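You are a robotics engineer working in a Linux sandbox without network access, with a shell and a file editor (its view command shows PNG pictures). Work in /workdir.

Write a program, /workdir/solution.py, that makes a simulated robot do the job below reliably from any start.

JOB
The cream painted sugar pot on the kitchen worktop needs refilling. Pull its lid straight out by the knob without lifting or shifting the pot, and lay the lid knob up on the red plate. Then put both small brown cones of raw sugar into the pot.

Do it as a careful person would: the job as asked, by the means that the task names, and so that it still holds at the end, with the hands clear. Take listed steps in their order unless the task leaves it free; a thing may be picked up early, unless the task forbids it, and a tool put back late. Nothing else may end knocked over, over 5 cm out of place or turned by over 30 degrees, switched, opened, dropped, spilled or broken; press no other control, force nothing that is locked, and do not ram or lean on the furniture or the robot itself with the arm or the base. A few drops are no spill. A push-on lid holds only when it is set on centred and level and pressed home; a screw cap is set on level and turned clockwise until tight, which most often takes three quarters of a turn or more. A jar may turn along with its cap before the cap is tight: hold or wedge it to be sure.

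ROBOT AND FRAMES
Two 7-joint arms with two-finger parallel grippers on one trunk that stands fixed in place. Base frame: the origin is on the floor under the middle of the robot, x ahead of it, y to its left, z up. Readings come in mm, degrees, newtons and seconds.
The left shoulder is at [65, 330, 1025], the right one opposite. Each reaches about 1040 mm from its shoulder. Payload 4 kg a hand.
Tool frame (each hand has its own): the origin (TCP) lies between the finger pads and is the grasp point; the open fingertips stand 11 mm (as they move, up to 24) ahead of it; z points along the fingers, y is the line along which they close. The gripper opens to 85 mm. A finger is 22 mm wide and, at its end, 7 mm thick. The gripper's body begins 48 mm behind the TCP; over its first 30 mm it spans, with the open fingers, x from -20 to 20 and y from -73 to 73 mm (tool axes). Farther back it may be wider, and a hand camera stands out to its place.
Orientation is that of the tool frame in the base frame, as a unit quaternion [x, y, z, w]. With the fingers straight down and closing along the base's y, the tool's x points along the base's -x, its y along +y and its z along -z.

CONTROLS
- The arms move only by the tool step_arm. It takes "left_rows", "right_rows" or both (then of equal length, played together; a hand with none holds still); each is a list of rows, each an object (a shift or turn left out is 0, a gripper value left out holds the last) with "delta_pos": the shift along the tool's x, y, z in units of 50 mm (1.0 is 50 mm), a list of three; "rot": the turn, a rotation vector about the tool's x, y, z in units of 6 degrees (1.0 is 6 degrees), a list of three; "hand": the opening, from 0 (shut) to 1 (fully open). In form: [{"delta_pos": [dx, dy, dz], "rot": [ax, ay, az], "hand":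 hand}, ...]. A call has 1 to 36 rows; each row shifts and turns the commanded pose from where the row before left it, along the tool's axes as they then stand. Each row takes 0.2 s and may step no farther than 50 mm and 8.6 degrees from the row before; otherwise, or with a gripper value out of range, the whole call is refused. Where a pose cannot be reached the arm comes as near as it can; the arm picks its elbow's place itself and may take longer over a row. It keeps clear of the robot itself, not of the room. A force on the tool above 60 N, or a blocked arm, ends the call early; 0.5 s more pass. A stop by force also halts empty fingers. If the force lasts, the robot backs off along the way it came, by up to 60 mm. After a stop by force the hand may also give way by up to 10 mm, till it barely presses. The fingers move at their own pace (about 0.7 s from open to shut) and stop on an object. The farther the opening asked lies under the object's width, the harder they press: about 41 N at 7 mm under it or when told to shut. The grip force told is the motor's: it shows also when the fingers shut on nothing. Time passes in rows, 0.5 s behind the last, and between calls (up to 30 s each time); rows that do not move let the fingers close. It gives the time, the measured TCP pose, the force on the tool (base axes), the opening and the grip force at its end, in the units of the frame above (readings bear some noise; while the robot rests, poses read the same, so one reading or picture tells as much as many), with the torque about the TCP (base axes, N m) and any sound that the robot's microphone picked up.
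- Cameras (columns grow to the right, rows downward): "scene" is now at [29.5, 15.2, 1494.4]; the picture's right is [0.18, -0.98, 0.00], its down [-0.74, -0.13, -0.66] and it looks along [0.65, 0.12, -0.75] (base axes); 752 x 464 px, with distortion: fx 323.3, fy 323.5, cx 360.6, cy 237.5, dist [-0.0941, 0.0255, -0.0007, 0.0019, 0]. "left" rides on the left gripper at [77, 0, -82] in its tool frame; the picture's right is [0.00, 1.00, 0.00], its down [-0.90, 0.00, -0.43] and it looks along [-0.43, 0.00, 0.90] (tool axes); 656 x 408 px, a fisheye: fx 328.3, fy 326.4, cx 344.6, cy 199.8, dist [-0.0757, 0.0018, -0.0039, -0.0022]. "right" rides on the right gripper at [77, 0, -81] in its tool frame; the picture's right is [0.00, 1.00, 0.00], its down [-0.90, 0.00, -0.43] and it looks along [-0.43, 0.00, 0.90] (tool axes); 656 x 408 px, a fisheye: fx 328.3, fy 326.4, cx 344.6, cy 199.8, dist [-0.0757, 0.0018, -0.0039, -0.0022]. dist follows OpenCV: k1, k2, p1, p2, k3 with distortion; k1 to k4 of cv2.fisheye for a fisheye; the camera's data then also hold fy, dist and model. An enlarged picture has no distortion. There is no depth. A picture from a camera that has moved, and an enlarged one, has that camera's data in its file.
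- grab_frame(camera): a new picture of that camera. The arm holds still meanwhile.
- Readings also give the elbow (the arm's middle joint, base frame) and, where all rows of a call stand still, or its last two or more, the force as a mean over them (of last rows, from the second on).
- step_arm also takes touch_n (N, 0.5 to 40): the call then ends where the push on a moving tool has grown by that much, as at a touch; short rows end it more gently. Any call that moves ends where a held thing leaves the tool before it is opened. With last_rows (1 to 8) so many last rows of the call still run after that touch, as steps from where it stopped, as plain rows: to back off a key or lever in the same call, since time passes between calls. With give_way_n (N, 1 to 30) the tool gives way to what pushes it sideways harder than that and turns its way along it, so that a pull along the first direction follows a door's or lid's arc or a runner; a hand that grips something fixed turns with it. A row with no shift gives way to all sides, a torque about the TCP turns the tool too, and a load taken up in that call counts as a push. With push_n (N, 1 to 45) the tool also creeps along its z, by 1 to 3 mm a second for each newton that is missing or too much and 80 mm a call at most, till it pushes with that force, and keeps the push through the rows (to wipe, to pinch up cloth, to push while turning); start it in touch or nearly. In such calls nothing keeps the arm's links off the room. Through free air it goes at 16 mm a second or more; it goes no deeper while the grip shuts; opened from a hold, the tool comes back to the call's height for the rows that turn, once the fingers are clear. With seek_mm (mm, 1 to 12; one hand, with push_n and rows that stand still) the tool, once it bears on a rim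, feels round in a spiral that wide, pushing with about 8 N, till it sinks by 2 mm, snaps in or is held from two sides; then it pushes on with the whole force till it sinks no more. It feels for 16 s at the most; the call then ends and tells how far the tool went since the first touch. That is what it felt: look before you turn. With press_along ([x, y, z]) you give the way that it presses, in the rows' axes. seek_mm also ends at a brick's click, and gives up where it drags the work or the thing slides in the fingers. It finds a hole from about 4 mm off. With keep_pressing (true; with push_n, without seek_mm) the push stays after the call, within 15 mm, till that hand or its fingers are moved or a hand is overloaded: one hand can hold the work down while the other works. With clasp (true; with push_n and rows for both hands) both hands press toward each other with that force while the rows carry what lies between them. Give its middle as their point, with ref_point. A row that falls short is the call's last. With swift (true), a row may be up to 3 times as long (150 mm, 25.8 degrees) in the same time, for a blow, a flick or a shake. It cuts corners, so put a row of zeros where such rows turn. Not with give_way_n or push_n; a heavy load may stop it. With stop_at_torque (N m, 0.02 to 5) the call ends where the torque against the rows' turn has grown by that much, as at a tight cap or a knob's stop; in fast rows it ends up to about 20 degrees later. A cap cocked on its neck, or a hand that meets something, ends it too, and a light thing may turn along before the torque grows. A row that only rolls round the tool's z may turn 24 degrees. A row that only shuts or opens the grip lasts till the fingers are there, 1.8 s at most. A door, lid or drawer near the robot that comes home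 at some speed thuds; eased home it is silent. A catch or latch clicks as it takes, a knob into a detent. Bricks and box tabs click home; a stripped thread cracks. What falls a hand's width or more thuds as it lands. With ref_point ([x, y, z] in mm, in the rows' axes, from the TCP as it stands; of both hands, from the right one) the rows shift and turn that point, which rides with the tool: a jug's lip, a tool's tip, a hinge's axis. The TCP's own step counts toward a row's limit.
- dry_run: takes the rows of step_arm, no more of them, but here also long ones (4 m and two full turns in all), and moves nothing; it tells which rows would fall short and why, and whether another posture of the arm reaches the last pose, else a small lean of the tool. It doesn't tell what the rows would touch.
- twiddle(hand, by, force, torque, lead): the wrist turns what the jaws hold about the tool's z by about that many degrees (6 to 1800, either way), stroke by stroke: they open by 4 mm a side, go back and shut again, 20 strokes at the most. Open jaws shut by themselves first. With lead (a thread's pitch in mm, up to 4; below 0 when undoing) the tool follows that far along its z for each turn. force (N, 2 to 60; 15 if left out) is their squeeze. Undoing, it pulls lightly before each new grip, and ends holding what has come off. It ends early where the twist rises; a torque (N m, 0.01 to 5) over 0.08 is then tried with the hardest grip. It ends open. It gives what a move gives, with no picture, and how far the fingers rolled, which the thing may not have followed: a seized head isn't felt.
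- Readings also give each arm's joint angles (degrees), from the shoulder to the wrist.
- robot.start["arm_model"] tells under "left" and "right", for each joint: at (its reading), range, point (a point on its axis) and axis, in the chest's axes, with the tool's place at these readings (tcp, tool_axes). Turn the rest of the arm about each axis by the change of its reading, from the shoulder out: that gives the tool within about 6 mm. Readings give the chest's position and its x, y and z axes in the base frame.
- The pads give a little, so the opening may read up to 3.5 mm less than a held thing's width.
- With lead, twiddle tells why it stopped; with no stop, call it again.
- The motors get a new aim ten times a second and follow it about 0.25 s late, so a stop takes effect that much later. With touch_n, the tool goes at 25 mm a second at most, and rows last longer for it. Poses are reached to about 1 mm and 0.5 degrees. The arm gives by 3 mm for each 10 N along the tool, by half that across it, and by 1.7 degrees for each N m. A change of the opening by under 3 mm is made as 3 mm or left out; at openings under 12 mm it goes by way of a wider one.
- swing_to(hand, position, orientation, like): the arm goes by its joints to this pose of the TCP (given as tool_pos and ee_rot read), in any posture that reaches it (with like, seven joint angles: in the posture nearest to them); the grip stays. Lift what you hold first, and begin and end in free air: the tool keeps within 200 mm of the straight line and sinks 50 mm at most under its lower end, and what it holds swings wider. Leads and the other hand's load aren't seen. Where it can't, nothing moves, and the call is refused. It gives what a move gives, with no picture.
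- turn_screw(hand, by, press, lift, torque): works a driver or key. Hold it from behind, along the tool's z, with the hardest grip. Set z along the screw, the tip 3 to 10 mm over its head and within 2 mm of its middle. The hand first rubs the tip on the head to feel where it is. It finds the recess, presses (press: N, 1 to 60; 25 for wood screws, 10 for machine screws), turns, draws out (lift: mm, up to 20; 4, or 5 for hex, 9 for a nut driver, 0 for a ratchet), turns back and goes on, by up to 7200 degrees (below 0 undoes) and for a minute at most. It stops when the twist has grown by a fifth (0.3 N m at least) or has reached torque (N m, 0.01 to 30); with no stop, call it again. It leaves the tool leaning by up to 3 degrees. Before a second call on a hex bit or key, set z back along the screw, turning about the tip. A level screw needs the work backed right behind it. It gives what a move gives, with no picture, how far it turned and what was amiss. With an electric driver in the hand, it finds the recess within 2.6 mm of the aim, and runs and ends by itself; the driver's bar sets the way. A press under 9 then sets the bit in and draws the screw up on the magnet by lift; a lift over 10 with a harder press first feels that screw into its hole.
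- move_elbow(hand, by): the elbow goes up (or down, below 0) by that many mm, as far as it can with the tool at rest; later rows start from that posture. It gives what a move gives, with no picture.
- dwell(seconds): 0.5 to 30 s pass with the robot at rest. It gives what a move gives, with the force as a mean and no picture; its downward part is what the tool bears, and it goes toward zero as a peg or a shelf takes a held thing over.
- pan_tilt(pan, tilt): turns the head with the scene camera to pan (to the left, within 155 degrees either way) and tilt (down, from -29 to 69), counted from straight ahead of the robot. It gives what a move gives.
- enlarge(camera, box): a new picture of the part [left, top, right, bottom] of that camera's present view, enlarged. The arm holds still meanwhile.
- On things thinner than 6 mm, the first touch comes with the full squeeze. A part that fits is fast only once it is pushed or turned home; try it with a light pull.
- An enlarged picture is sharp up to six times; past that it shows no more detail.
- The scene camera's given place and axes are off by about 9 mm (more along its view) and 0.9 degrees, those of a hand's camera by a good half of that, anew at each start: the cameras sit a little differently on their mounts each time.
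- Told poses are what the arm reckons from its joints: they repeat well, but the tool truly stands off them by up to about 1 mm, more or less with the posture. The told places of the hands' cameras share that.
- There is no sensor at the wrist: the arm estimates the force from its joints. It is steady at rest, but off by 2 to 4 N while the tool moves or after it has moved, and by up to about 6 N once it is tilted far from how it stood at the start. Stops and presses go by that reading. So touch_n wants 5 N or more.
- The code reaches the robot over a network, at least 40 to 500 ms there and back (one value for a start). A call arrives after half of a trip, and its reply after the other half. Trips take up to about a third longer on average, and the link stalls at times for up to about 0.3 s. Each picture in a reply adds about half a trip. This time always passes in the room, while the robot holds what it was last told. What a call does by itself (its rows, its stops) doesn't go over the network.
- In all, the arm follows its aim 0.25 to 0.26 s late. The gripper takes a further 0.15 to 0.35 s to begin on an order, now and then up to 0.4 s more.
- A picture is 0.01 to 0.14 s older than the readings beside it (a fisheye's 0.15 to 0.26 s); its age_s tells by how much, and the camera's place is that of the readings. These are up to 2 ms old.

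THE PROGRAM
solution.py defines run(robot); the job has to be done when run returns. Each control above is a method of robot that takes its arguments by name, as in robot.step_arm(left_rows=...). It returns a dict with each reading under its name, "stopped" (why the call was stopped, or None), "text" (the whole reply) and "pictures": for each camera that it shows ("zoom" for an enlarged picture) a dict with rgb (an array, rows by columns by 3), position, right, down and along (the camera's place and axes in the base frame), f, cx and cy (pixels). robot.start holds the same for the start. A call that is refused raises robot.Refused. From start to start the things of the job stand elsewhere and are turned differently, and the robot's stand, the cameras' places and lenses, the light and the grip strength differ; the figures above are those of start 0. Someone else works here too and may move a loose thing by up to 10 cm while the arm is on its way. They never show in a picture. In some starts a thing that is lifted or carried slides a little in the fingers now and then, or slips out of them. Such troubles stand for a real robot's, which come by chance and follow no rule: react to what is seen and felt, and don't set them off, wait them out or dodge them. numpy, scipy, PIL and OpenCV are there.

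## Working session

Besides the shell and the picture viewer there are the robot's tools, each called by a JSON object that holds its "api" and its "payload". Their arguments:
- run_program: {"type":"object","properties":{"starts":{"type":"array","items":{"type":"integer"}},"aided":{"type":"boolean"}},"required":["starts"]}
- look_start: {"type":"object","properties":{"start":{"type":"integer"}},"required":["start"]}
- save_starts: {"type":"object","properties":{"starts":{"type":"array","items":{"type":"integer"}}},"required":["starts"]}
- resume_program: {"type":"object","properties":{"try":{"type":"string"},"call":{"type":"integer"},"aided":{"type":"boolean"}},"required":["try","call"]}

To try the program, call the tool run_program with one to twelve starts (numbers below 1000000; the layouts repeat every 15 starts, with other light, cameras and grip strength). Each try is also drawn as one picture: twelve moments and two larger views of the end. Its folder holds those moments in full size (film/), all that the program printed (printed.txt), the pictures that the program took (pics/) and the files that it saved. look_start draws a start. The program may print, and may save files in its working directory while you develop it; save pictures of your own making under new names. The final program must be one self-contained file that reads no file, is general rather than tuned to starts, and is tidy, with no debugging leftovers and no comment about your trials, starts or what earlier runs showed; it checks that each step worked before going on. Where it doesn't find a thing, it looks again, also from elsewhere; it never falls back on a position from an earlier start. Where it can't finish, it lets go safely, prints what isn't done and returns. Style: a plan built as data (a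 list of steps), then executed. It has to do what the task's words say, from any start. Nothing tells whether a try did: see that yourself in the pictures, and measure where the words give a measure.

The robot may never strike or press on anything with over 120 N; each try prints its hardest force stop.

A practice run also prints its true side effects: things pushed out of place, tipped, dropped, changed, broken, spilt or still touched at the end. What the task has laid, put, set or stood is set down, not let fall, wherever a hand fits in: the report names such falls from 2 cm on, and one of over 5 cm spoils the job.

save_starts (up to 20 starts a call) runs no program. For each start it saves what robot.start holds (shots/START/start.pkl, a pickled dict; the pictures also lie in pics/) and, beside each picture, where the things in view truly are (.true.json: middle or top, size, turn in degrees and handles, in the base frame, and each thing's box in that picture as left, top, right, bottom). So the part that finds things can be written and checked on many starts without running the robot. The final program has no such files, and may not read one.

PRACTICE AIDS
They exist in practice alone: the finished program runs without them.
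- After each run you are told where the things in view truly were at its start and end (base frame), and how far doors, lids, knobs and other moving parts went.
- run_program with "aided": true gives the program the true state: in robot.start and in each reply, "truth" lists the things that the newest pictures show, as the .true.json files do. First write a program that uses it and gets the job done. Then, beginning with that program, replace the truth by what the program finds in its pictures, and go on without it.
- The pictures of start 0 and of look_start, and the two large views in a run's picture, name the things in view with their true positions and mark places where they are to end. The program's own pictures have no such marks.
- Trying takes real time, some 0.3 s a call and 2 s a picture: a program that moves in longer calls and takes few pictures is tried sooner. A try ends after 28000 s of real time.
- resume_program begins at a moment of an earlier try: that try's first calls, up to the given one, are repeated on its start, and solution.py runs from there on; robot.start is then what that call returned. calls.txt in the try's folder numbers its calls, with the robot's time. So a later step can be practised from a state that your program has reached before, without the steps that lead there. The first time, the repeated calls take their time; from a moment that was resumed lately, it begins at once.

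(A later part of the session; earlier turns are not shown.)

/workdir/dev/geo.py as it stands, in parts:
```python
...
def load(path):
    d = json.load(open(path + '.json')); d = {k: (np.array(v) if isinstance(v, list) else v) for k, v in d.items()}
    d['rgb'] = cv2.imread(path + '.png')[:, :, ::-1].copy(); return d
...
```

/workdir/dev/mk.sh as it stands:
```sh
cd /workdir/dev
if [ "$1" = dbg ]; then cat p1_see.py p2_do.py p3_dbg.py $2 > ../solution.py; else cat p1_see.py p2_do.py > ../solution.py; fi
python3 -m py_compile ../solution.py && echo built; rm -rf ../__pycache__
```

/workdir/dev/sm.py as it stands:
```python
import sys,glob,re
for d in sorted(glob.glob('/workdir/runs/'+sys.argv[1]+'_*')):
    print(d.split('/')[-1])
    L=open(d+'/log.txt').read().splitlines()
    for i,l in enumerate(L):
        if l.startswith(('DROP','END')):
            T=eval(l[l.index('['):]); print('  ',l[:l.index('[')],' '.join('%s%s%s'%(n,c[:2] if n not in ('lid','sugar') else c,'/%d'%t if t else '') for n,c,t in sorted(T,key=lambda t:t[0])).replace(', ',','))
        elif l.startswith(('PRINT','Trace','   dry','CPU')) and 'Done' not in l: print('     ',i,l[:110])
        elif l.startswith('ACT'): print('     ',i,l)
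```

{"api": "run_program", "payload": {"starts": [141,144,191,192,193,194,195,196,197,198], "aided": true}}

```text
start 141: the program ran to its end; ended at 151 s after 91 calls; force stops 0; side effects: none; picture: runs/028_start141/film.png
truly, at the start (base frame, mm): sugar pot lid middle [816.0, 363.0, 1022.0], turned -135.0 degrees; stall plate middle [809.0, 187.0, 918.0], turned -135.0 degrees; small cone of raw sugar middle [564.0, 387.0, 928.0], turned -45.0 degrees; painted sugar pot middle [816.0, 363.0, 956.0], turned -135.0 degrees; small cone of raw sugar middle [717.0, 385.0, 928.0], turned 124.0 degrees; back right burner knob middle [336.0, 463.0, 845.0], turned to -0.0 degrees (shut 0.0, open 160.0); tub lid middle [689.0, 576.0, 1066.0], turned -135.0 degrees; front right burner knob middle [265.0, 534.0, 845.0], turned to 0.0 degrees (shut 0.0, open 160.0); storage tub middle [689.0, 576.0, 985.0], turned -135.0 degrees; back middle burner knob middle [191.0, 608.0, 845.0], turned to 0.0 degrees (shut 0.0, open 160.0)
truly, at the end (base frame, mm): sugar pot lid middle [809.0, 186.0, 936.0], turned -173.0 degrees; stall plate middle [808.0, 187.0, 918.0], turned -136.0 degrees; small cone of raw sugar middle [833.0, 364.0, 935.0], turned -81.0 degrees; painted sugar pot middle [816.0, 363.0, 956.0], turned -135.0 degrees; small cone of raw sugar middle [801.0, 365.0, 932.0], turned 34.0 degrees; tub lid middle [689.0, 576.0, 1066.0], turned -135.0 degrees; hand gel pump middle [840.0, 515.0, 1172.0], slid to -0.0 (shut 0.0, open 14.0); storage tub middle [689.0, 576.0, 985.0], turned -135.0 degrees; back right burner knob middle [336.0, 463.0, 845.0], turned to -0.0 degrees (shut 0.0, open 160.0); hand gel bottle middle [851.0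, 526.0, 1020.0], turned -45.0 degrees; jar of mayonnaise middle [375.0, -502.0, 845.0], turned -115.0 degrees
truly, parts that move: back right burner knob turns from 0 (shut) to 160 (open) degrees: -0 at the start, -0 to -0 on the way, -0 at the end; front right burner knob turns from 0 (shut) to 160 (open) degrees: 0 at the start, 0 to 0 on the way, 0 at the end; back middle burner knob turns from 0 (shut) to 160 (open) degrees: 0 at the start, 0 to 0 on the way, 0 at the end; hand gel pump slides from 0 (shut) to 14 (open) mm: -0 at the start, -0 to -0 on the way, -0 at the end
lay the lid on the plate: it slipped out of the fingers
Done: the lid lies on the plate and both cones are in the pot.

start 144: the program ran to its end; ended at 129 s after 94 calls; force stops 0; side effects: none; picture: runs/028_start144/film.png
truly, at the start (base frame, mm): sugar pot lid middle [781.0, 452.0, 1022.0], turned 144.0 degrees; stall plate middle [745.0, 182.0, 918.0], turned 40.0 degrees; small cone of raw sugar middle [692.0, 356.0, 928.0], turned -144.0 degrees; painted sugar pot middle [781.0, 452.0, 956.0], turned 144.0 degrees; small cone of raw sugar middle [602.0, 477.0, 928.0], turned -150.0 degrees; back right burner knob middle [265.0, 463.0, 845.0], turned to -0.0 degrees (shut 0.0, open 160.0); front right burner knob middle [194.0, 534.0, 845.0], turned to 0.0 degrees (shut 0.0, open 160.0); tub lid middle [657.0, 615.0, 1066.0], turned -135.0 degrees; back middle burner knob middle [120.0, 608.0, 845.0], turned to 0.0 degrees (shut 0.0, open 160.0)
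truly, at the end (base frame, mm): sugar pot lid middle [744.0, 180.0, 936.0], turned 78.0 degrees; stall plate middle [745.0, 182.0, 918.0], turned 40.0 degrees; small cone of raw sugar middle [785.0, 456.0, 932.0], turned -140.0 degrees; painted sugar pot middle [781.0, 452.0, 956.0], turned 144.0 degrees; small cone of raw sugar middle [792.0, 454.0, 968.0], turned -156.0 degrees; tub lid middle [657.0, 615.0, 1066.0], turned -135.0 degrees; hand gel pump middle [808.0, 554.0, 1172.0], slid to -0.0 (shut 0.0, open 14.0); storage tub middle [657.0, 615.0, 985.0], turned -135.0 degrees; jar of mayonnaise middle [304.0, -502.0, 845.0], turned -115.0 degrees; back right burner knob middle [265.0, 463.0, 845.0], turned to -0.0 degrees (shut 0.0, open 160.0)
truly, parts that move: back right burner knob turns from 0 (shut) to 160 (open) degrees: -0 at the start, -0 to -0 on the way, -0 at the end; front right burner knob turns from 0 (shut) to 160 (open) degrees: 0 at the start, 0 to 0 on the way, 0 at the end; back middle burner knob turns from 0 (shut) to 160 (open) degrees: 0 at the start, 0 to 0 on the way, 0 at the end; hand gel pump slides from 0 (shut) to 14 (open) mm: -0 at the start, -0 to -0 on the way, -0 at the end
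lay the lid on the plate: it slipped out of the fingers
Done: the lid lies on the plate and both cones are in the pot.

start 191: the program ran to its end; ended at 155 s after 101 calls; force stops 0; side effects: none; picture: runs/028_start191/film.png
truly, at the start (base frame, mm): sugar pot lid middle [753.0, 445.0, 1022.0], turned 47.0 degrees; stall plate middle [786.0, 246.0, 918.0], turned -135.0 degrees; small cone of raw sugar middle [650.0, 407.0, 928.0], turned 60.0 degrees; painted sugar pot middle [753.0, 445.0, 956.0], turned 47.0 degrees; small cone of raw sugar middle [611.0, 528.0, 928.0], turned -44.0 degrees; back right burner knob middle [300.0, 498.0, 845.0], turned to -0.0 degrees (shut 0.0, open 160.0); tub lid middle [666.0, 635.0, 1066.0], turned -135.0 degrees; front right burner knob middle [229.0, 569.0, 845.0], turned to 0.0 degrees (shut 0.0, open 160.0); storage tub middle [666.0, 635.0, 985.0], turned -135.0 degrees
truly, at the end (base frame, mm): sugar pot lid middle [786.0, 246.0, 936.0], turned 31.0 degrees; stall plate middle [786.0, 246.0, 918.0], turned -135.0 degrees; small cone of raw sugar middle [738.0, 451.0, 932.0], turned 70.0 degrees; painted sugar pot middle [753.0, 445.0, 956.0], turned 47.0 degrees; small cone of raw sugar middle [769.0, 442.0, 935.0], turned -106.0 degrees; tub lid middle [666.0, 635.0, 1066.0], turned -135.0 degrees; jar of mayonnaise middle [340.0, -467.0, 845.0], turned -115.0 degrees; storage tub middle [666.0, 635.0, 985.0], turned -135.0 degrees; back right burner knob middle [300.0, 498.0, 845.0], turned to -0.0 degrees (shut 0.0, open 160.0)
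truly, parts that move: back right burner knob turns from 0 (shut) to 160 (open) degrees: -0 at the start, -0 to -0 on the way, -0 at the end; front right burner knob turns from 0 (shut) to 160 (open) degrees: 0 at the start, 0 to 0 on the way, 0 at the end; hand gel pump slides from 0 (shut) to 14 (open) mm: -0 at the start, -0 to -0 on the way, -0 at the end
put the first cone into the pot: no new cone shows in the pot
Done: the lid lies on the plate and both cones are in the pot.

start 192: the program ran to its end; ended at 119 s after 91 calls; force stops 0; side effects: none; picture: runs/028_start192/film.png
truly, at the start (base frame, mm): sugar pot lid middle [775.0, 393.0, 1022.0], turned -135.0 degrees; stall plate middle [735.0, 197.0, 918.0], turned -48.0 degrees; small cone of raw sugar middle [583.0, 449.0, 928.0], turned 146.0 degrees; painted sugar pot middle [775.0, 393.0, 956.0], turned -135.0 degrees; small cone of raw sugar middle [551.0, 313.0, 928.0], turned -180.0 degrees; back right burner knob middle [300.0, 498.0, 845.0], turned to -0.0 degrees (shut 0.0, open 160.0); tub lid middle [648.0, 605.0, 1066.0], turned -135.0 degrees; front right burner knob middle [229.0, 569.0, 845.0], turned to 0.0 degrees (shut 0.0, open 160.0); storage tub middle [648.0, 605.0, 985.0], turned -135.0 degrees; back middle burner knob middle [155.0, 643.0, 845.0], turned to 0.0 degrees (shut 0.0, open 160.0)
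truly, at the end (base frame, mm): sugar pot lid middle [737.0, 197.0, 936.0], turned -152.0 degrees; stall plate middle [735.0, 197.0, 918.0], turned -48.0 degrees; small cone of raw sugar middle [783.0, 395.0, 968.0], turned 137.0 degrees; painted sugar pot middle [775.0, 393.0, 956.0], turned -135.0 degrees; small cone of raw sugar middle [783.0, 391.0, 932.0], turned -173.0 degrees; tub lid middle [648.0, 605.0, 1066.0], turned -135.0 degrees; jar of mayonnaise middle [339.0, -467.0, 845.0], turned -115.0 degrees; hand gel pump middle [799.0, 544.0, 1172.0], slid to -0.0 (shut 0.0, open 14.0); storage tub middle [648.0, 605.0, 985.0], turned -135.0 degrees; back right burner knob middle [300.0, 498.0, 845.0], turned to -0.0 degrees (shut 0.0, open 160.0)
truly, parts that move: back right burner knob turns from 0 (shut) to 160 (open) degrees: -0 at the start, -0 to -0 on the way, -0 at the end; front right burner knob turns from 0 (shut) to 160 (open) degrees: 0 at the start, 0 to 0 on the way, 0 at the end; back middle burner knob turns from 0 (shut) to 160 (open) degrees: 0 at the start, 0 to 0 on the way, 0 at the end; hand gel pump slides from 0 (shut) to 14 (open) mm: -0 at the start, -0 to -0 on the way, -0 at the end
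put the first cone into the pot: the cone has moved
Done: the lid lies on the plate and both cones are in the pot.

start 193: the program ran to its end; ended at 150 s after 108 calls; force stops 0; side effects: none; picture: runs/028_start193/film.png
truly, at the start (base frame, mm): sugar pot lid middle [801.0, 480.0, 1022.0], turned 147.0 degrees; stall plate middle [803.0, 252.0, 918.0], turned -135.0 degrees; small cone of raw sugar middle [478.0, 441.0, 928.0], turned 24.0 degrees; painted sugar pot middle [801.0, 480.0, 956.0], turned 147.0 degrees; small cone of raw sugar middle [560.0, 420.0, 928.0], turned 6.0 degrees; back right burner knob middle [300.0, 498.0, 845.0], turned to -0.0 degrees (shut 0.0, open 160.0); front right burner knob middle [229.0, 569.0, 845.0], turned to 0.0 degrees (shut 0.0, open 160.0); tub lid middle [683.0, 641.0, 1066.0], turned -135.0 degrees
truly, at the end (base frame, mm): sugar pot lid middle [805.0, 252.0, 936.0], turned 128.0 degrees; stall plate middle [803.0, 252.0, 918.0], turned -135.0 degrees; small cone of raw sugar middle [816.0, 470.0, 935.0], turned 66.0 degrees; painted sugar pot middle [801.0, 480.0, 956.0], turned 147.0 degrees; small cone of raw sugar middle [786.0, 482.0, 932.0], turned -34.0 degrees; tub lid middle [683.0, 641.0, 1066.0], turned -135.0 degrees; hand gel pump middle [834.0, 580.0, 1172.0], slid to -0.0 (shut 0.0, open 14.0); jar of mayonnaise middle [340.0, -467.0, 845.0], turned -115.0 degrees; storage tub middle [683.0, 641.0, 985.0], turned -135.0 degrees; back right burner knob middle [300.0, 498.0, 845.0], turned to -0.0 degrees (shut 0.0, open 160.0); hand gel bottle middle [846.0, 591.0, 1020.0], turned -45.0 degrees
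truly, parts that move: back right burner knob turns from 0 (shut) to 160 (open) degrees: -0 at the start, -0 to -0 on the way, -0 at the end; front right burner knob turns from 0 (shut) to 160 (open) degrees: 0 at the start, 0 to 0 on the way, 0 at the end; hand gel pump slides from 0 (shut) to 14 (open) mm: -0 at the start, -0 to -0 on the way, -0 at the end; back middle burner knob turns from 0 (shut) to 160 (open) degrees: 0 at the start, 0 to 0 on the way, 0 at the end
lay the lid on the plate: it slipped out of the fingers
put the second cone into the pot: it slipped out of the fingers
Done: the lid lies on the plate and both cones are in the pot.

start 194: the program ran to its end; ended at 127 s after 91 calls; force stops 0; side effects: none; picture: runs/028_start194/film.png
truly, at the start (base frame, mm): sugar pot lid middle [733.0, 351.0, 1022.0], turned -135.0 degrees; stall plate middle [725.0, 174.0, 918.0], turned -135.0 degrees; small cone of raw sugar middle [593.0, 271.0, 928.0], turned 78.0 degrees; painted sugar pot middle [733.0, 351.0, 956.0], turned -135.0 degrees; small cone of raw sugar middle [614.0, 382.0, 928.0], turned -79.0 degrees; back right burner knob middle [265.0, 463.0, 845.0], turned to -0.0 degrees (shut 0.0, open 160.0); tub lid middle [605.0, 563.0, 1066.0], turned -135.0 degrees; front right burner knob middle [194.0, 534.0, 845.0], turned to 0.0 degrees (shut 0.0, open 160.0)
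truly, at the end (base frame, mm): sugar pot lid middle [725.0, 172.0, 936.0], turned -150.0 degrees; stall plate middle [726.0, 174.0, 918.0], turned -135.0 degrees; small cone of raw sugar middle [732.0, 367.0, 935.0], turned 30.0 degrees; painted sugar pot middle [732.0, 351.0, 956.0], turned -135.0 degrees; small cone of raw sugar middle [739.0, 336.0, 933.0], turned -85.0 degrees; hand gel pump middle [757.0, 502.0, 1172.0], slid to -0.0 (shut 0.0, open 14.0); storage tub middle [605.0, 563.0, 985.0], turned -135.0 degrees; jar of mayonnaise middle [304.0, -502.0, 845.0], turned -115.0 degrees; back right burner knob middle [265.0, 463.0, 845.0], turned to -0.0 degrees (shut 0.0, open 160.0); hand gel bottle middle [768.0, 513.0, 1020.0], turned -45.0 degrees
truly, parts that move: back right burner knob turns from 0 (shut) to 160 (open) degrees: -0 at the start, -0 to -0 on the way, -0 at the end; front right burner knob turns from 0 (shut) to 160 (open) degrees: 0 at the start, 0 to 0 on the way, 0 at the end; hand gel pump slides from 0 (shut) to 14 (open) mm: -0 at the start, -0 to -0 on the way, -0 at the end
put the first cone into the pot: the cone has moved
Done: the lid lies on the plate and both cones are in the pot.

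start 195: the program ran to its end; ended at 116 s after 79 calls; force stops 0; side effects: none; picture: runs/028_start195/film.png
truly, at the start (base frame, mm): sugar pot lid middle [744.0, 433.0, 1022.0], turned 115.0 degrees; stall plate middle [773.0, 221.0, 918.0], turned -135.0 degrees; small cone of raw sugar middle [678.0, 337.0, 928.0], turned -68.0 degrees; painted sugar pot middle [744.0, 433.0, 956.0], turned 115.0 degrees; small cone of raw sugar middle [515.0, 285.0, 928.0], turned 165.0 degrees; back right burner knob middle [265.0, 463.0, 845.0], turned to -0.0 degrees (shut 0.0, open 160.0); front right burner knob middle [194.0, 534.0, 845.0], turned to 0.0 degrees (shut 0.0, open 160.0)
truly, at the end (base frame, mm): sugar pot lid middle [772.0, 222.0, 936.0], turned 97.0 degrees; stall plate middle [773.0, 221.0, 918.0], turned -135.0 degrees; small cone of raw sugar middle [733.0, 422.0, 932.0], turned -39.0 degrees; painted sugar pot middle [744.0, 433.0, 956.0], turned 115.0 degrees; small cone of raw sugar middle [756.0, 445.0, 933.0], turned 139.0 degrees; tub lid middle [653.0, 610.0, 1066.0], turned -135.0 degrees; storage tub middle [653.0, 610.0, 985.0], turned -135.0 degrees; hand gel pump middle [804.0, 549.0, 1172.0], slid to -0.0 (shut 0.0, open 14.0); jar of mayonnaise middle [304.0, -502.0, 845.0], turned -115.0 degrees; back right burner knob middle [265.0, 463.0, 845.0], turned to -0.0 degrees (shut 0.0, open 160.0)
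truly, parts that move: back right burner knob turns from 0 (shut) to 160 (open) degrees: -0 at the start, -0 to -0 on the way, -0 at the end; front right burner knob turns from 0 (shut) to 160 (open) degrees: 0 at the start, 0 to 0 on the way, 0 at the end; hand gel pump slides from 0 (shut) to 14 (open) mm: -0 at the start, -0 to -0 on the way, -0 at the end
Done: the lid lies on the plate and both cones are in the pot.

start 196: the program ran to its end; ended at 140 s after 79 calls; force stops 0; side effects: none; picture: runs/028_start196/film.png
truly, at the start (base frame, mm): sugar pot lid middle [220.0, 779.0, 1022.0], turned -90.0 degrees; stall plate middle [341.0, 586.0, 918.0], turned -113.0 degrees; small cone of raw sugar middle [185.0, 642.0, 928.0], turned 144.0 degrees; painted sugar pot middle [220.0, 779.0, 956.0], turned -90.0 degrees; small cone of raw sugar middle [53.0, 584.0, 928.0], turned -48.0 degrees; jar of mayonnaise middle [520.0, -190.0, 845.0], turned -70.0 degrees
truly, at the end (base frame, mm): sugar pot lid middle [340.0, 585.0, 936.0], turned -148.0 degrees; stall plate middle [341.0, 586.0, 918.0], turned -113.0 degrees; small cone of raw sugar middle [228.0, 785.0, 932.0], turned 58.0 degrees; painted sugar pot middle [220.0, 779.0, 956.0], turned -90.0 degrees; small cone of raw sugar middle [220.0, 788.0, 968.0], turned -17.0 degrees; hand gel pump middle [130.0, 903.0, 1172.0], slid to -0.0 (shut 0.0, open 14.0); tub lid middle [-20.0, 839.0, 1066.0], turned -90.0 degrees; jar of mayonnaise middle [520.0, -190.0, 845.0], turned -70.0 degrees; hand gel bottle middle [130.0, 919.0, 1020.0], turned 0.0 degrees; storage tub middle [-20.0, 839.0, 985.0], turned -90.0 degrees
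truly, parts that move: hand gel pump slides from 0 (shut) to 14 (open) mm: -0 at the start, -0 to -0 on the way, -0 at the end; back right burner knob turns from 0 (shut) to 160 (open) degrees: -0 at the start, -0 to -0 on the way, -0 at the end; front right burner knob turns from 0 (shut) to 160 (open) degrees: 0 at the start, 0 to 0 on the way, 0 at the end
Done: the lid lies on the plate and both cones are in the pot.

start 197: the program ran to its end; ended at 125 s after 79 calls; force stops 0; side effects: none; picture: runs/028_start197/film.png
truly, at the start (base frame, mm): sugar pot lid middle [733.0, 351.0, 1022.0], turned -135.0 degrees; stall plate middle [725.0, 174.0, 918.0], turned -135.0 degrees; small cone of raw sugar middle [409.0, 374.0, 928.0], turned -138.0 degrees; painted sugar pot middle [733.0, 351.0, 956.0], turned -135.0 degrees; small cone of raw sugar middle [590.0, 369.0, 928.0], turned 37.0 degrees; tub lid middle [605.0, 563.0, 1066.0], turned -135.0 degrees; back right burner knob middle [265.0, 463.0, 845.0], turned to -0.0 degrees (shut 0.0, open 160.0); storage tub middle [605.0, 563.0, 985.0], turned -135.0 degrees; front right burner knob middle [194.0, 534.0, 845.0], turned to 0.0 degrees (shut 0.0, open 160.0); hand gel pump middle [757.0, 502.0, 1172.0], slid to -0.0 (shut 0.0, open 14.0)
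truly, at the end (base frame, mm): sugar pot lid middle [726.0, 174.0, 936.0], turned -150.0 degrees; stall plate middle [726.0, 174.0, 918.0], turned -135.0 degrees; small cone of raw sugar middle [750.0, 351.0, 935.0], turned -101.0 degrees; painted sugar pot middle [733.0, 351.0, 956.0], turned -135.0 degrees; small cone of raw sugar middle [718.0, 355.0, 932.0], turned 19.0 degrees; tub lid middle [605.0, 563.0, 1066.0], turned -135.0 degrees; storage tub middle [605.0, 563.0, 985.0], turned -135.0 degrees; jar of mayonnaise middle [304.0, -502.0, 845.0], turned -115.0 degrees; back right burner knob middle [265.0, 463.0, 845.0], turned to -0.0 degrees (shut 0.0, open 160.0); hand gel bottle middle [768.0, 513.0, 1020.0], turned -45.0 degrees
truly, parts that move: back right burner knob turns from 0 (shut) to 160 (open) degrees: -0 at the start, -0 to -0 on the way, -0 at the end; front right burner knob turns from 0 (shut) to 160 (open) degrees: 0 at the start, 0 to 0 on the way, 0 at the end; hand gel pump slides from 0 (shut) to 14 (open) mm: -0 at the start, -0 to -0 on the way, -0 at the end; back middle burner knob turns from 0 (shut) to 160 (open) degrees: 0 at the start, 0 to 0 on the way, 0 at the end
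Done: the lid lies on the plate and both cones are in the pot.

start 198: the program ran to its end; ended at 113 s after 79 calls; force stops 0; side effects: none; picture: runs/028_start198/film.png
truly, at the start (base frame, mm): sugar pot lid middle [738.0, 420.0, 1022.0], turned -114.0 degrees; stall plate middle [775.0, 168.0, 918.0], turned -148.0 degrees; small cone of raw sugar middle [572.0, 289.0, 928.0], turned -102.0 degrees; painted sugar pot middle [738.0, 420.0, 956.0], turned -114.0 degrees; small cone of raw sugar middle [479.0, 424.0, 928.0], turned -61.0 degrees; tub lid middle [622.0, 580.0, 1066.0], turned -135.0 degrees; back right burner knob middle [265.0, 463.0, 845.0], turned to -0.0 degrees (shut 0.0, open 160.0); storage tub middle [622.0, 580.0, 985.0], turned -135.0 degrees; front right burner knob middle [194.0, 534.0, 845.0], turned to 0.0 degrees (shut 0.0, open 160.0); hand gel pump middle [773.0, 519.0, 1172.0], slid to -0.0 (shut 0.0, open 14.0)
truly, at the end (base frame, mm): sugar pot lid middle [776.0, 167.0, 936.0], turned -131.0 degrees; stall plate middle [775.0, 168.0, 918.0], turned -148.0 degrees; small cone of raw sugar middle [735.0, 407.0, 928.0], turned 44.0 degrees; painted sugar pot middle [738.0, 420.0, 956.0], turned -114.0 degrees; small cone of raw sugar middle [744.0, 444.0, 947.0], turned -37.0 degrees; tub lid middle [622.0, 580.0, 1066.0], turned -135.0 degrees; storage tub middle [622.0, 580.0, 985.0], turned -135.0 degrees; jar of mayonnaise middle [304.0, -502.0, 845.0], turned -115.0 degrees; hand gel bottle middle [785.0, 530.0, 1020.0], turned -45.0 degrees; back right burner knob middle [265.0, 463.0, 845.0], turned to -0.0 degrees (shut 0.0, open 160.0)
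truly, parts that move: back right burner knob turns from 0 (shut) to 160 (open) degrees: -0 at the start, -0 to -0 on the way, -0 at the end; front right burner knob turns from 0 (shut) to 160 (open) degrees: 0 at the start, 0 to 0 on the way, 0 at the end; hand gel pump slides from 0 (shut) to 14 (open) mm: -0 at the start, -0 to -0 on the way, -0 at the end; back middle burner knob turns from 0 (shut) to 160 (open) degrees: 0 at the start, 0 to 0 on the way, 0 at the end
Done: the lid lies on the plate and both cones are in the pot.
```

```bash
cd /workdir/dev; python3 sm.py 028 | grep -v CPU; grep -n "PRINT\|sugar_area\|slipped\|left the tool" ../runs/028_start191/log.txt | cut -c1-220; cat lg.py
```

```text
028_start141
      35 PRINT lay the lid on the plate: it slipped out of the fingers
028_start144
      35 PRINT lay the lid on the plate: it slipped out of the fingers
028_start191
      80 PRINT put the first cone into the pot: no new cone shows in the pot
028_start192
      65 PRINT put the first cone into the pot: the cone has moved
028_start193
      32 PRINT lay the lid on the plate: it slipped out of the fingers
      124 PRINT put the second cone into the pot: it slipped out of the fingers
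028_start194
      64 PRINT put the first cone into the pot: the cone has moved
028_start195
028_start196
028_start197
028_start198
71:   step_arm 12 t 72.5 pos [670.2, 418.9, 1059.7] F [-0.1, 0.8, -2.6] w 0.0 g 19.5 J [-6, 25, 3, 77, -1, 54, -1] stopped in row 8 (left hand): the held thing left the tool; the commanded pose is now the measured one
80:     sugar_area -> 0 0.0s
81:PRINT put the first cone into the pot: no new cone shows in the pot
118:     sugar_area -> 248 0.0s
150:     sugar_area -> 755 0.0s
160:PRINT Done: the lid lies on the plate and both cones are in the pot.
import sys,re,ast
# compact log: lg.py run [from] [to]
L=open('/workdir/runs/'+sys.argv[1]+'/log.txt').read().splitlines()
a=int(sys.argv[2]) if len(sys.argv)>2 else 0; b=int(sys.argv[3]) if len(sys.argv)>3 else len(L)
prev=set()
for i,l in enumerate(L[:b]):
    if 'grab_frame' in l and '[' in l:
        T=[(n,tuple(int(v) for v in c),t) for n,c,t in ast.literal_eval(l[l.index('['):])]
        l=l[:l.index('[')]+' '.join('%s%s%s'%(n,list(c),'/%s'%t if t else '') for n,c,t in T if (n,c,t) not in prev); prev|=set(T)
    l=re.sub(r' J \[.*?\]','',l); l=re.sub(r'\s+',' ',l).replace('array','').replace('step_arm','sa').replace('the force on the tool changed by as much as was asked','TOUCH').replace('(left hand)','')
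    if i>=a: print(i,l[:150])
```

```bash
cd /workdir/dev; sh mk.sh dbg x5.py
```

```text
built
```

{"api": "run_program", "payload": {"starts": [200,201,202,204,207,211], "aided": true}}

```text
start 200: the program ran to its end; ended at 158 s after 88 calls; force stops 0; side effects: sugar pot lid was dropped, not set down; sugar pot lid was let fall 12 cm into its place; picture: runs/029_start200/film.png
truly, at the start (base frame, mm): sugar pot lid middle [711.0, 405.0, 1022.0], turned -65.0 degrees; stall plate middle [779.0, 187.0, 918.0], turned -124.0 degrees; small cone of raw sugar middle [531.0, 272.0, 928.0], turned -44.0 degrees; painted sugar pot middle [711.0, 405.0, 956.0], turned -65.0 degrees; small cone of raw sugar middle [388.0, 428.0, 928.0], turned 164.0 degrees; back right burner knob middle [265.0, 463.0, 845.0], turned to -0.0 degrees (shut 0.0, open 160.0); front right burner knob middle [194.0, 534.0, 845.0], turned to 0.0 degrees (shut 0.0, open 160.0)
truly, at the end (base frame, mm): sugar pot lid middle [715.0, 303.0, 930.0], turned -160.0 degrees; stall plate middle [780.0, 181.0, 918.0], turned -120.0 degrees; small cone of raw sugar middle [531.0, 272.0, 928.0], turned -44.0 degrees; painted sugar pot middle [711.0, 405.0, 956.0], turned -65.0 degrees; small cone of raw sugar middle [388.0, 428.0, 928.0], turned 164.0 degrees; tub lid middle [653.0, 611.0, 1066.0], turned -135.0 degrees; jar of mayonnaise middle [304.0, -502.0, 845.0], turned -115.0 degrees; storage tub middle [653.0, 611.0, 985.0], turned -135.0 degrees; hand gel pump middle [805.0, 550.0, 1172.0], slid to -0.0 (shut 0.0, open 14.0); back right burner knob middle [265.0, 463.0, 845.0], turned to -0.0 degrees (shut 0.0, open 160.0)
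truly, parts that move: back right burner knob turns from 0 (shut) to 160 (open) degrees: -0 at the start, -0 to -0 on the way, -0 at the end; front right burner knob turns from 0 (shut) to 160 (open) degrees: 0 at the start, 0 to 0 on the way, 0 at the end; hand gel pump slides from 0 (shut) to 14 (open) mm: -0 at the start, -0 to -0 on the way, -0 at the end
cycle: the lid has moved
cycle: the lid has moved
cycle: the lid has moved
cycle: the lid has moved
Not done: cycle; cycle; lay the lid on the plate; end

start 201: the program ran to its end; ended at 354 s after 190 calls; force stops 0; side effects: none; picture: runs/029_start201/film.png
truly, at the start (base frame, mm): sugar pot lid middle [816.0, 363.0, 1022.0], turned -135.0 degrees; stall plate middle [809.0, 187.0, 918.0], turned -135.0 degrees; small cone of raw sugar middle [564.0, 387.0, 928.0], turned -45.0 degrees; painted sugar pot middle [816.0, 363.0, 956.0], turned -135.0 degrees; small cone of raw sugar middle [717.0, 385.0, 928.0], turned 124.0 degrees; back right burner knob middle [336.0, 463.0, 845.0], turned to -0.0 degrees (shut 0.0, open 160.0); front right burner knob middle [265.0, 534.0, 845.0], turned to 0.0 degrees (shut 0.0, open 160.0)
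truly, at the end (base frame, mm): sugar pot lid middle [812.0, 182.0, 936.0], turned -54.0 degrees; stall plate middle [812.0, 180.0, 918.0], turned -134.0 degrees; small cone of raw sugar middle [564.0, 387.0, 928.0], turned -45.0 degrees; painted sugar pot middle [816.0, 364.0, 956.0], turned -135.0 degrees; small cone of raw sugar middle [717.0, 385.0, 928.0], turned 124.0 degrees; tub lid middle [689.0, 576.0, 1066.0], turned -135.0 degrees; hand gel pump middle [840.0, 515.0, 1172.0], slid to -0.0 (shut 0.0, open 14.0); storage tub middle [689.0, 576.0, 985.0], turned -135.0 degrees; jar of mayonnaise middle [375.0, -502.0, 845.0], turned -115.0 degrees; back right burner knob middle [336.0, 463.0, 845.0], turned to -0.0 degrees (shut 0.0, open 160.0); hand gel bottle middle [851.0, 526.0, 1020.0], turned -45.0 degrees
truly, parts that move: back right burner knob turns from 0 (shut) to 160 (open) degrees: -0 at the start, -0 to -0 on the way, -0 at the end; front right burner knob turns from 0 (shut) to 160 (open) degrees: 0 at the start, 0 to 0 on the way, 0 at the end; hand gel pump slides from 0 (shut) to 14 (open) mm: -0 at the start, -0 to -0 on the way, -0 at the end
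Done: the lid lies on the plate and both cones are in the pot.

start 202: the program ran to its end; ended at 423 s after 202 calls; force stops 0; side effects: none; picture: runs/029_start202/film.png
truly, at the start (base frame, mm): sugar pot lid middle [751.0, 444.0, 1022.0], turned -62.0 degrees; stall plate middle [768.0, 216.0, 918.0], turned -135.0 degrees; small cone of raw sugar middle [596.0, 442.0, 928.0], turned 169.0 degrees; painted sugar pot middle [751.0, 444.0, 956.0], turned -62.0 degrees; small cone of raw sugar middle [564.0, 397.0, 928.0], turned -139.0 degrees; back right burner knob middle [300.0, 498.0, 845.0], turned to -0.0 degrees (shut 0.0, open 160.0); tub lid middle [648.0, 605.0, 1066.0], turned -135.0 degrees; front right burner knob middle [229.0, 569.0, 845.0], turned to 0.0 degrees (shut 0.0, open 160.0); storage tub middle [648.0, 605.0, 985.0], turned -135.0 degrees; back middle burner knob middle [155.0, 643.0, 845.0], turned to 0.0 degrees (shut 0.0, open 160.0)
truly, at the end (base frame, mm): sugar pot lid middle [770.0, 213.0, 936.0], turned 14.0 degrees; stall plate middle [768.0, 212.0, 918.0], turned -134.0 degrees; small cone of raw sugar middle [596.0, 442.0, 928.0], turned 169.0 degrees; painted sugar pot middle [752.0, 450.0, 956.0], turned -57.0 degrees; small cone of raw sugar middle [564.0, 397.0, 928.0], turned -139.0 degrees; tub lid middle [648.0, 605.0, 1066.0], turned -135.0 degrees; storage tub middle [648.0, 605.0, 985.0], turned -135.0 degrees; hand gel pump middle [799.0, 544.0, 1172.0], slid to -0.0 (shut 0.0, open 14.0); jar of mayonnaise middle [339.0, -467.0, 845.0], turned -115.0 degrees; back right burner knob middle [300.0, 498.0, 845.0], turned to -0.0 degrees (shut 0.0, open 160.0); hand gel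 bottle middle [810.0, 556.0, 1020.0], turned -45.0 degrees
truly, parts that move: back right burner knob turns from 0 (shut) to 160 (open) degrees: -0 at the start, -0 to -0 on the way, -0 at the end; front right burner knob turns from 0 (shut) to 160 (open) degrees: 0 at the start, 0 to 0 on the way, 0 at the end; back middle burner knob turns from 0 (shut) to 160 (open) degrees: 0 at the start, 0 to 0 on the way, 0 at the end; hand gel pump slides from 0 (shut) to 14 (open) mm: -0 at the start, -0 to -0 on the way, -0 at the end
cycle: the lid has moved
Done: the lid lies on the plate and both cones are in the pot.

start 204: the program ran to its end; ended at 119 s after 62 calls; force stops 0; side effects: sugar pot lid was dropped, not set down; sugar pot lid was let fall 12 cm into its place; picture: runs/029_start204/film.png
truly, at the start (base frame, mm): sugar pot lid middle [781.0, 452.0, 1022.0], turned 144.0 degrees; stall plate middle [745.0, 182.0, 918.0], turned 40.0 degrees; small cone of raw sugar middle [692.0, 356.0, 928.0], turned -144.0 degrees; painted sugar pot middle [781.0, 452.0, 956.0], turned 144.0 degrees; small cone of raw sugar middle [602.0, 477.0, 928.0], turned -150.0 degrees; back right burner knob middle [265.0, 463.0, 845.0], turned to -0.0 degrees (shut 0.0, open 160.0)
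truly, at the end (base frame, mm): sugar pot lid middle [760.0, 296.0, 930.0], turned -141.0 degrees; stall plate middle [745.0, 182.0, 918.0], turned 40.0 degrees; small cone of raw sugar middle [692.0, 356.0, 928.0], turned -144.0 degrees; painted sugar pot middle [781.0, 452.0, 956.0], turned 144.0 degrees; small cone of raw sugar middle [602.0, 477.0, 928.0], turned -150.0 degrees; tub lid middle [657.0, 615.0, 1066.0], turned -135.0 degrees; storage tub middle [657.0, 615.0, 985.0], turned -135.0 degrees; hand gel pump middle [808.0, 554.0, 1172.0], slid to -0.0 (shut 0.0, open 14.0); jar of mayonnaise middle [304.0, -502.0, 845.0], turned -115.0 degrees; back right burner knob middle [265.0, 463.0, 845.0], turned to -0.0 degrees (shut 0.0, open 160.0)
truly, parts that move: back right burner knob turns from 0 (shut) to 160 (open) degrees: -0 at the start, -0 to -0 on the way, -0 at the end; hand gel pump slides from 0 (shut) to 14 (open) mm: -0 at the start, -0 to -0 on the way, -0 at the end
cycle: the lid has moved
cycle: the lid has moved
cycle: the lid has moved
cycle: the lid has moved
Not done: cycle; cycle; cycle; lay the lid on the plate; end

start 207: the program ran to its end; ended at 276 s after 161 calls; force stops 0; side effects: sugar pot lid was dropped, not set down; sugar pot lid was let fall 6 cm into its place; picture: runs/029_start207/film.png
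truly, at the start (base frame, mm): sugar pot lid middle [775.0, 393.0, 1022.0], turned -135.0 degrees; stall plate middle [735.0, 197.0, 918.0], turned -48.0 degrees; small cone of raw sugar middle [583.0, 449.0, 928.0], turned 146.0 degrees; painted sugar pot middle [775.0, 393.0, 956.0], turned -135.0 degrees; small cone of raw sugar middle [551.0, 313.0, 928.0], turned -180.0 degrees; back right burner knob middle [300.0, 498.0, 845.0], turned to -0.0 degrees (shut 0.0, open 160.0)
truly, at the end (base frame, mm): sugar pot lid middle [732.0, 187.0, 936.0], turned -43.0 degrees; stall plate middle [730.0, 188.0, 918.0], turned -44.0 degrees; small cone of raw sugar middle [583.0, 449.0, 928.0], turned 146.0 degrees; painted sugar pot middle [775.0, 393.0, 956.0], turned -135.0 degrees; small cone of raw sugar middle [551.0, 313.0, 928.0], turned -180.0 degrees; tub lid middle [648.0, 605.0, 1066.0], turned -135.0 degrees; jar of mayonnaise middle [339.0, -467.0, 845.0], turned -115.0 degrees; storage tub middle [648.0, 605.0, 985.0], turned -135.0 degrees; hand gel pump middle [799.0, 544.0, 1172.0], slid to -0.0 (shut 0.0, open 14.0); back right burner knob middle [300.0, 498.0, 845.0], turned to -0.0 degrees (shut 0.0, open 160.0)
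truly, parts that move: back right burner knob turns from 0 (shut) to 160 (open) degrees: -0 at the start, -0 to -0 on the way, -0 at the end; hand gel pump slides from 0 (shut) to 14 (open) mm: -0 at the start, -0 to -0 on the way, -0 at the end; front right burner knob turns from 0 (shut) to 160 (open) degrees: 0 at the start, 0 to 0 on the way, 0 at the end
cycle: it slipped out of the fingers
Done: the lid lies on the plate and both cones are in the pot.

start 211: the program ran to its end; ended at 366 s after 191 calls; force stops 0; side effects: sugar pot lid was dropped, not set down; picture: runs/029_start211/film.png
truly, at the start (base frame, mm): sugar pot lid middle [220.0, 779.0, 1022.0], turned -90.0 degrees; stall plate middle [341.0, 586.0, 918.0], turned -113.0 degrees; small cone of raw sugar middle [185.0, 642.0, 928.0], turned 144.0 degrees; painted sugar pot middle [220.0, 779.0, 956.0], turned -90.0 degrees; small cone of raw sugar middle [53.0, 584.0, 928.0], turned -48.0 degrees; jar of mayonnaise middle [520.0, -190.0, 845.0], turned -70.0 degrees
truly, at the end (base frame, mm): sugar pot lid middle [346.0, 580.0, 936.0], turned 77.0 degrees; stall plate middle [345.0, 581.0, 918.0], turned -110.0 degrees; small cone of raw sugar middle [179.0, 643.0, 928.0], turned 147.0 degrees; painted sugar pot middle [220.0, 779.0, 956.0], turned -90.0 degrees; small cone of raw sugar middle [53.0, 584.0, 928.0], turned -48.0 degrees; hand gel pump middle [130.0, 903.0, 1172.0], slid to -0.0 (shut 0.0, open 14.0); tub lid middle [-20.0, 839.0, 1066.0], turned -90.0 degrees; jar of mayonnaise middle [520.0, -190.0, 845.0], turned -70.0 degrees; hand gel bottle middle [130.0, 919.0, 1020.0], turned 0.0 degrees; storage tub middle [-20.0, 839.0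, 985.0], turned -90.0 degrees
truly, parts that move: hand gel pump slides from 0 (shut) to 14 (open) mm: -0 at the start, -0 to -0 on the way, -0 at the end; back right burner knob turns from 0 (shut) to 160 (open) degrees: -0 at the start, -0 to -0 on the way, -0 at the end
cycle: it slipped out of the fingers
cycle: it slipped out of the fingers
Done: the lid lies on the plate and both cones are in the pot.
```

```bash
cd /workdir/dev; python3 sm.py 029 | grep -v CPU; python3 lg.py 029_start204 28 75; echo; python3 lg.py 029_start200 | tail -42
```

```text
029_start200
   DROP 3  lid[759,186,936]/134 plate[779,187] pot[711,405] sugar[531,272,928] sugar[388,428,928]
      63 ACT lid w 77 tilt 135
   DROP 2  lid[715,303,930]/134 plate[780,181] pot[711,405] sugar[531,272,928] sugar[388,428,928]
      113 PRINT cycle: the lid has moved
      130 PRINT cycle: the lid has moved
      147 PRINT cycle: the lid has moved
      165 PRINT cycle: the lid has moved
      169 PRINT Not done: cycle; cycle; lay the lid on the plate; end
029_start201
   DROP 2  lid[834,189,936]/134 plate[809,184] pot[816,364] sugar[564,387,928] sugar[717,385,928]
      63 ACT lid w 78 tilt 137
   DROP 3  lid[826,220,936]/134 plate[810,184] pot[816,364] sugar[564,387,928] sugar[717,385,928]
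      124 ACT lid w 145 tilt 136
   DROP 2  lid[825,193,936]/134 plate[812,183] pot[816,364] sugar[564,387,928] sugar[717,385,928]
      185 ACT lid w 131 tilt 136
   DROP 1  lid[872,299,930]/134 plate[812,180] pot[816,364] sugar[564,387,928] sugar[717,385,928]
      252 ACT lid w -71 tilt 133
   END  lid[812,182,936] plate[812,180] pot[816,364] sugar[564,387,928] sugar[717,385,928]
029_start202
   DROP 3  lid[767,225,936]/134 plate[768,216] pot[751,444] sugar[596,442,928] sugar[564,397,928]
      63 ACT lid w 92 tilt 134
   DROP 3  lid[762,358,930]/134 plate[768,215] pot[751,444] sugar[596,442,928] sugar[564,397,928]
      118 PRINT cycle: the lid has moved
      152 ACT lid w -113 tilt 135
   DROP 2  lid[785,359,930]/134 plate[768,213] pot[751,445] sugar[596,442,928] sugar[564,397,928]
      213 ACT lid w -99 tilt 135
   DROP 2  lid[769,367,930]/134 plate[768,212] pot[752,449] sugar[596,442,928] sugar[564,397,928]
      274 ACT lid w -101 tilt 134
   END  lid[770,213,936] plate[768,212] pot[752,450] sugar[596,442,928] sugar[564,397,928]
029_start204
   DROP 4  lid[760,296,930]/134 plate[745,182] pot[781,452] sugar[692,356,928] sugar[602,477,928]
      52 PRINT cycle: the lid has moved
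      82 PRINT cycle: the lid has moved
      99 PRINT cycle: the lid has moved
      128 PRINT cycle: the lid has moved
      132 PRINT Not done: cycle; cycle; cycle; lay the lid on the plate; end
029_start207
   DROP 4  lid[772,244,943]/10 plate[735,195] pot[775,393] sugar[583,449,928] sugar[551,313,928]
      61 PRINT cycle: it slipped out of the fingers
   DROP 3  lid[723,219,936]/134 plate[735,196] pot[775,393] sugar[583,449,928] sugar[551,313,928]
      118 ACT lid w 69 tilt 136
   DROP 2  lid[714,210,936]/134 plate[731,191] pot[775,393] sugar[583,449,928] sugar[551,313,928]
      185 ACT lid w -141 tilt 135
   DROP 4  lid[809,277,940]/13 plate[730,188] pot[775,393] sugar[583,449,928] sugar[551,313,928]
   END  lid[732,187,936] plate[730,188] pot[775,393] sugar[583,449,928] sugar[551,313,928]
029_start211
      32 PRINT cycle: it slipped out of the fingers
   DROP 5  lid[307,693,930]/134 plate[343,583] pot[220,779] sugar[185,642,928] sugar[53,584,928]
      88 ACT lid w 154 tilt 135
      95    dry t: row 12, 13, 14, 15, 16, 17, 18, 19 (row 12: joint 4, 7 at its end (1 is at the shoulder); short by 3
   DROP 4  lid[274,703,938]/11 plate[343,583] pot[220,779] sugar[185,642,928] sugar[53,584,928]
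   DROP 2  lid[239,600,930]/134 plate[344,581] pot[220,779] sugar[179,643,928] sugar[53,584,928]
      178 ACT lid w -22 tilt 135
      207 PRINT cycle: it slipped out of the fingers
   DROP 3  lid[275,705,930]/134 plate[345,581] pot[220,779] sugar[179,643,928] sugar[53,584,928]
      259 ACT lid w -147 tilt 135
   END  lid[346,580,936] plate[345,581] pot[220,779] sugar[179,643,928] sugar[53,584,928]
28  sa 9 t 29.6 pos [773.2, 450.2, 1053.4] F [-1.3, -0.6, -0.7] w 46.2 g 0.1 
29  sa 1 t 31.2 pos [773.2, 450.2, 1053.8] F [-1.4, -0.6, -0.7] w 21.8 g 41.5 
30  sa 6 t 33.4 pos [773.1, 450.6, 1080.0] F [-2.1, 0.2, -3.3] w 21.8 g 41.0 
31 == _drop
32  sa 7 t 35.6 pos [756.1, 324.1, 1070.9] F [-0.7, -0.8, 0.3] w 31.6 g 0.1 
33  sa 3 t 37.0 pos [733.8, 328.1, 1103.3] F [-1.6, -0.9, -0.7] w 31.6 g 0.1 
34  sa 11 t 40.0 pos [473.6, 324.5, 1187.9] F [-1.6, -1.3, -1.8] w 85.3 g 0.1 
35  grab_frame 4 lid[760, 296, 930]/134
36 DROP 4 [('lid', [760, 296, 930], 134), ('plate', [745, 182, 918], 0), ('sugar', [692, 356, 928], 0), ('pot', [781, 452, 956], 0), ('sugar', [602, 477,
37 == see_lid
38  choose [ 0. 32. 0.]
39  sa 10 t 43.6 pos [690.8, 324.4, 1058.2] F [-1.0, -0.2, -1.2] w 46.2 g 0.0 
40  grab_frame 5 
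41  scores 0.37 0.33 0.10 0.08
42  scores 0.22 0.18 0.14 0.14
43  find_lid -> [754.4 297.9 932.8 -0.1 -0.5 0.9] 1.9s
44 == right_lid
45 == take_lid
46  choose [ 0. 31. 0.]
47  sa 10 t 49.1 pos [724.0, 262.0, 996.2] F [-0.3, -0.5, -2.2] w 46.2 g 0.1 
48  grab_frame 6 
49  scores 0.15 0.15 0.07
50  scores 0.24 0.04
51  find_lid -> None 0.9s
52 PRINT cycle: the lid has moved
53 == let_go
54  sa 5 t 52.3 pos [696.3, 244.7, 1027.1] F [-0.4, -0.2, -1.3] w 46.2 g 0.0 
55 == see_lid
56  choose [ 0. 32. 0.]
57  sa 7 t 54.9 pos [689.0, 300.8, 1060.5] F [-0.6, -0.3, -1.0] w 46.2 g 0.1 
58  grab_frame 7 
59  scores 0.31 0.30 0.19 0.10
60  scores 0.24 0.23 0.10 0.09
61  find_lid -> None 1.7s
62  sa 10 t 59.8 pos [475.6, 391.8, 1187.5] F [-3.1, -1.3, -1.8] w 85.3 g 0.2 
63  grab_frame 8 
64  sa 6 t 62.3 pos [473.7, 254.1, 1187.5] F [-1.8, 0.0, -1.9] w 85.3 g 0.1 
65  grab_frame 9 
66  scores 0.44 0.18 0.18 0.17
67  find_lid -> [755.8 307.7 939.2 -0.4 0.6 0.7] 4.0s
68  choose [ 0. 32. 0.]
69  sa 10 t 70.1 pos [690.6, 309.1, 1059.6] F [-0.6, -0.6, -1.2] w 46.2 g 0.0 
70  grab_frame 10 
71  scores 0.35 0.26 0.23 0.13
72  scores 0.25 0.18 0.12 0.08
73  find_lid -> [754.3 297.3 923.2 -0.1 -0.6 0.8] 2.4s
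74 == right_lid

129  find_lid -> None 0.6s
130 PRINT cycle: the lid has moved
131 == let_go
132  sa 5 t 137.1 pos [708.3, 272.9, 1065.8] F [0.2, -0.4, -1.7] w 46.4 g 0.1 
133 == see_lid
134  choose [ 0. 32. 0.]
135  sa 6 t 139.2 pos [644.8, 309.2, 1060.3] F [-0.4, -3.1, 0.8] w 46.4 g 0.0 
136  grab_frame 17 
137  scores 0.49 0.30 0.29 0.09
138  find_lid -> [710.2 305.6 945.2 0.3 -0.3 0.9] 1.3s
139 == right_lid
140 == take_lid
141  choose [ 0. 31. 0.]
142  sa 6 t 142.7 pos [716.6, 280.6, 1020.0] F [-0.8, -0.4, 0.0] w 46.4 g 0.0 
143  grab_frame 18 
144  scores 0.14
145  scores 0.08 0.06 0.05
146  find_lid -> None 0.7s
147 PRINT cycle: the lid has moved
148 == let_go
149  sa 5 t 145.1 pos [708.1, 268.6, 1062.5] F [0.4, -1.8, 0.3] w 46.4 g 0.0 
150 == see_lid
151  choose [ 0. 32. 0.]
152  sa 6 t 147.0 pos [645.3, 308.3, 1060.3] F [-0.8, -2.2, 1.1] w 46.4 g 0.2 
153  grab_frame 19 
154  scores 0.29 0.27 0.23 0.10
155  scores 0.28 0.17 0.10 0.09
156  find_lid -> [722.7 313. 920.5 0.4 -0. 0.9] 1.9s
157 == right_lid
158 == take_lid
159  choose [40. 39. 0.]
160  sa 13 t 152.4 pos [735.3, 294.4, 994.0] F [-0.2, 0.6, 0.9] w 46.4 g 0.0 
161  grab_frame 20 
162  scores 0.11 0.08 0.06
163  scores 0.06 0.04
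164  find_lid -> None 0.7s
165 PRINT cycle: the lid has moved
166 == withdraw
167  sa 5 t 155.0 pos [729.4, 275.9, 1034.7] F [-1.2, -0.2, -0.9] w 46.4 g 0.0 
168  sa 12 t 158.2 pos [461.4, 313.2, 1188.4] F [0.3, 0.9, 0.2] w 85.1 g 0.1 
169 PRINT Not done: cycle; cycle; lay the lid on the plate; end
170 CPU 35.326110008
```

```bash
cd /workdir/dev; cat ds.py | head -50; cat > v2.py <<'E'
import sys,pickle,numpy as np,cv2
# v2.py run:idx ... -> montage
ims=[]
for a in sys.argv[1:]:
    r,i=a.split(':'); K=pickle.load(open('/workdir/runs/%s/keep2.pkl'%r,'rb')); p=K[int(i)+1]['pictures']; p=list(p.values())[0]
    im=cv2.resize(p['rgb'],(656,408)); ims.append(im)
while len(ims)%2: ims.append(ims[0]*0)
cv2.imwrite('/tmp/v.png',np.vstack([np.hstack(ims[i:i+2]) for i in range(0,len(ims),2)])[...,::-1])
E
python3 v2.py 029_start204:5 029_start204:6 029_start200:17 029_start200:18
```

```text
# dataset helpers
import pickle,glob,sys,json,numpy as np,os
from data import *
exec(open('/workdir/dev/p1_see.py').read())
np.set_printoptions(precision=2,suppress=True,linewidth=200,sign=' ')
FP=lattice([14],np.r_[-64:-49:2,50:65:2],np.arange(-50,-32,2))
def gains_of(s,side='left'):
    P=Picture(s['pictures'][side]); rot=Rotation.from_quat(s[side+'_ee_rot']); pos=np.array(s[side+'_tool_pos'])
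    return white_balance(P.sample(P.smooth,P.project(pos+rot.apply(FP))),FINGER_TINT)
def fine(K):
    s=K[0]; g=gains_of(s); r=[k for k in K[1:] if 'left' in k['pictures']][0]
    pot=np.array(truth(r,'painted')[0]['centre']); P=Picture(pic(r),g); az=bearing(pot-SHOULDERS['left'])
    line=np.arange(-80,81,8)
    return g*white_balance(P.colours(at(pot-150*heading(az),WORKTOP)+lattice(line,line,[0])),WORKTOP_TINT)
def zooms(pat='*'):
    for d in sorted(glob.glob('/workdir/runs/%s/keep2.pkl'%pat)):
        K=pickle.load(open(d,'rb')); s=K[0]
        if 'truth' not in s or 't' in s and s['t']>0: continue
        g=fine(K); name=d.split('/')[-2]; known={}
        for k,r in enumerate(K[1:]):
            if 'zoom' not in r['pictures']: continue
            p=pic(r); eye=r['eye']; al=np.array(p['along']); H,W=p['rgb'].shape[:2]
            ray=al+np.array(p['right'])*(W/2-p['cx'])/p['f']+np.array(p['down'])*(H/2-p['cy'])/p['f']
            c=eye+ray*(928-eye[2])/ray[2]
            yield name,k,r,Picture(p,g,eye,shrink=max(1.0,0.5*p['f']/np.linalg.norm(c-eye))),c
def items():
    for name,k,r,P,c in zooms():
        if name=='018_start71' and k>70 and k%7: continue
        pot=truth(r,'painted'); pot=np.array(pot[0]['centre']) if pot else None
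        cs=[(np.array(t['centre'],float),t['tilt'],t['yaw']) for t in truth(r,'cone') if t['centre'][2]<940]
        cs=[x for x in cs if pot is None or apart(x[0],pot)>40]
        yield name,k,P,c,cs,pot
def fit_true(P,ce,tilt):
    axes=[UP] if tilt<10 else [-UP] if tilt>170 else tilted(99.3,18)
    S=CONE._replace(colour=Colour((-5,5),(-5,5),0),least=0)
    m=search([P],S,at(ce,WORKTOP+(13.8 if 10<tilt<170 else 18)),5,axes,1,tilt=0.03*(10<tilt<170))
    return m[0] if m else None
```

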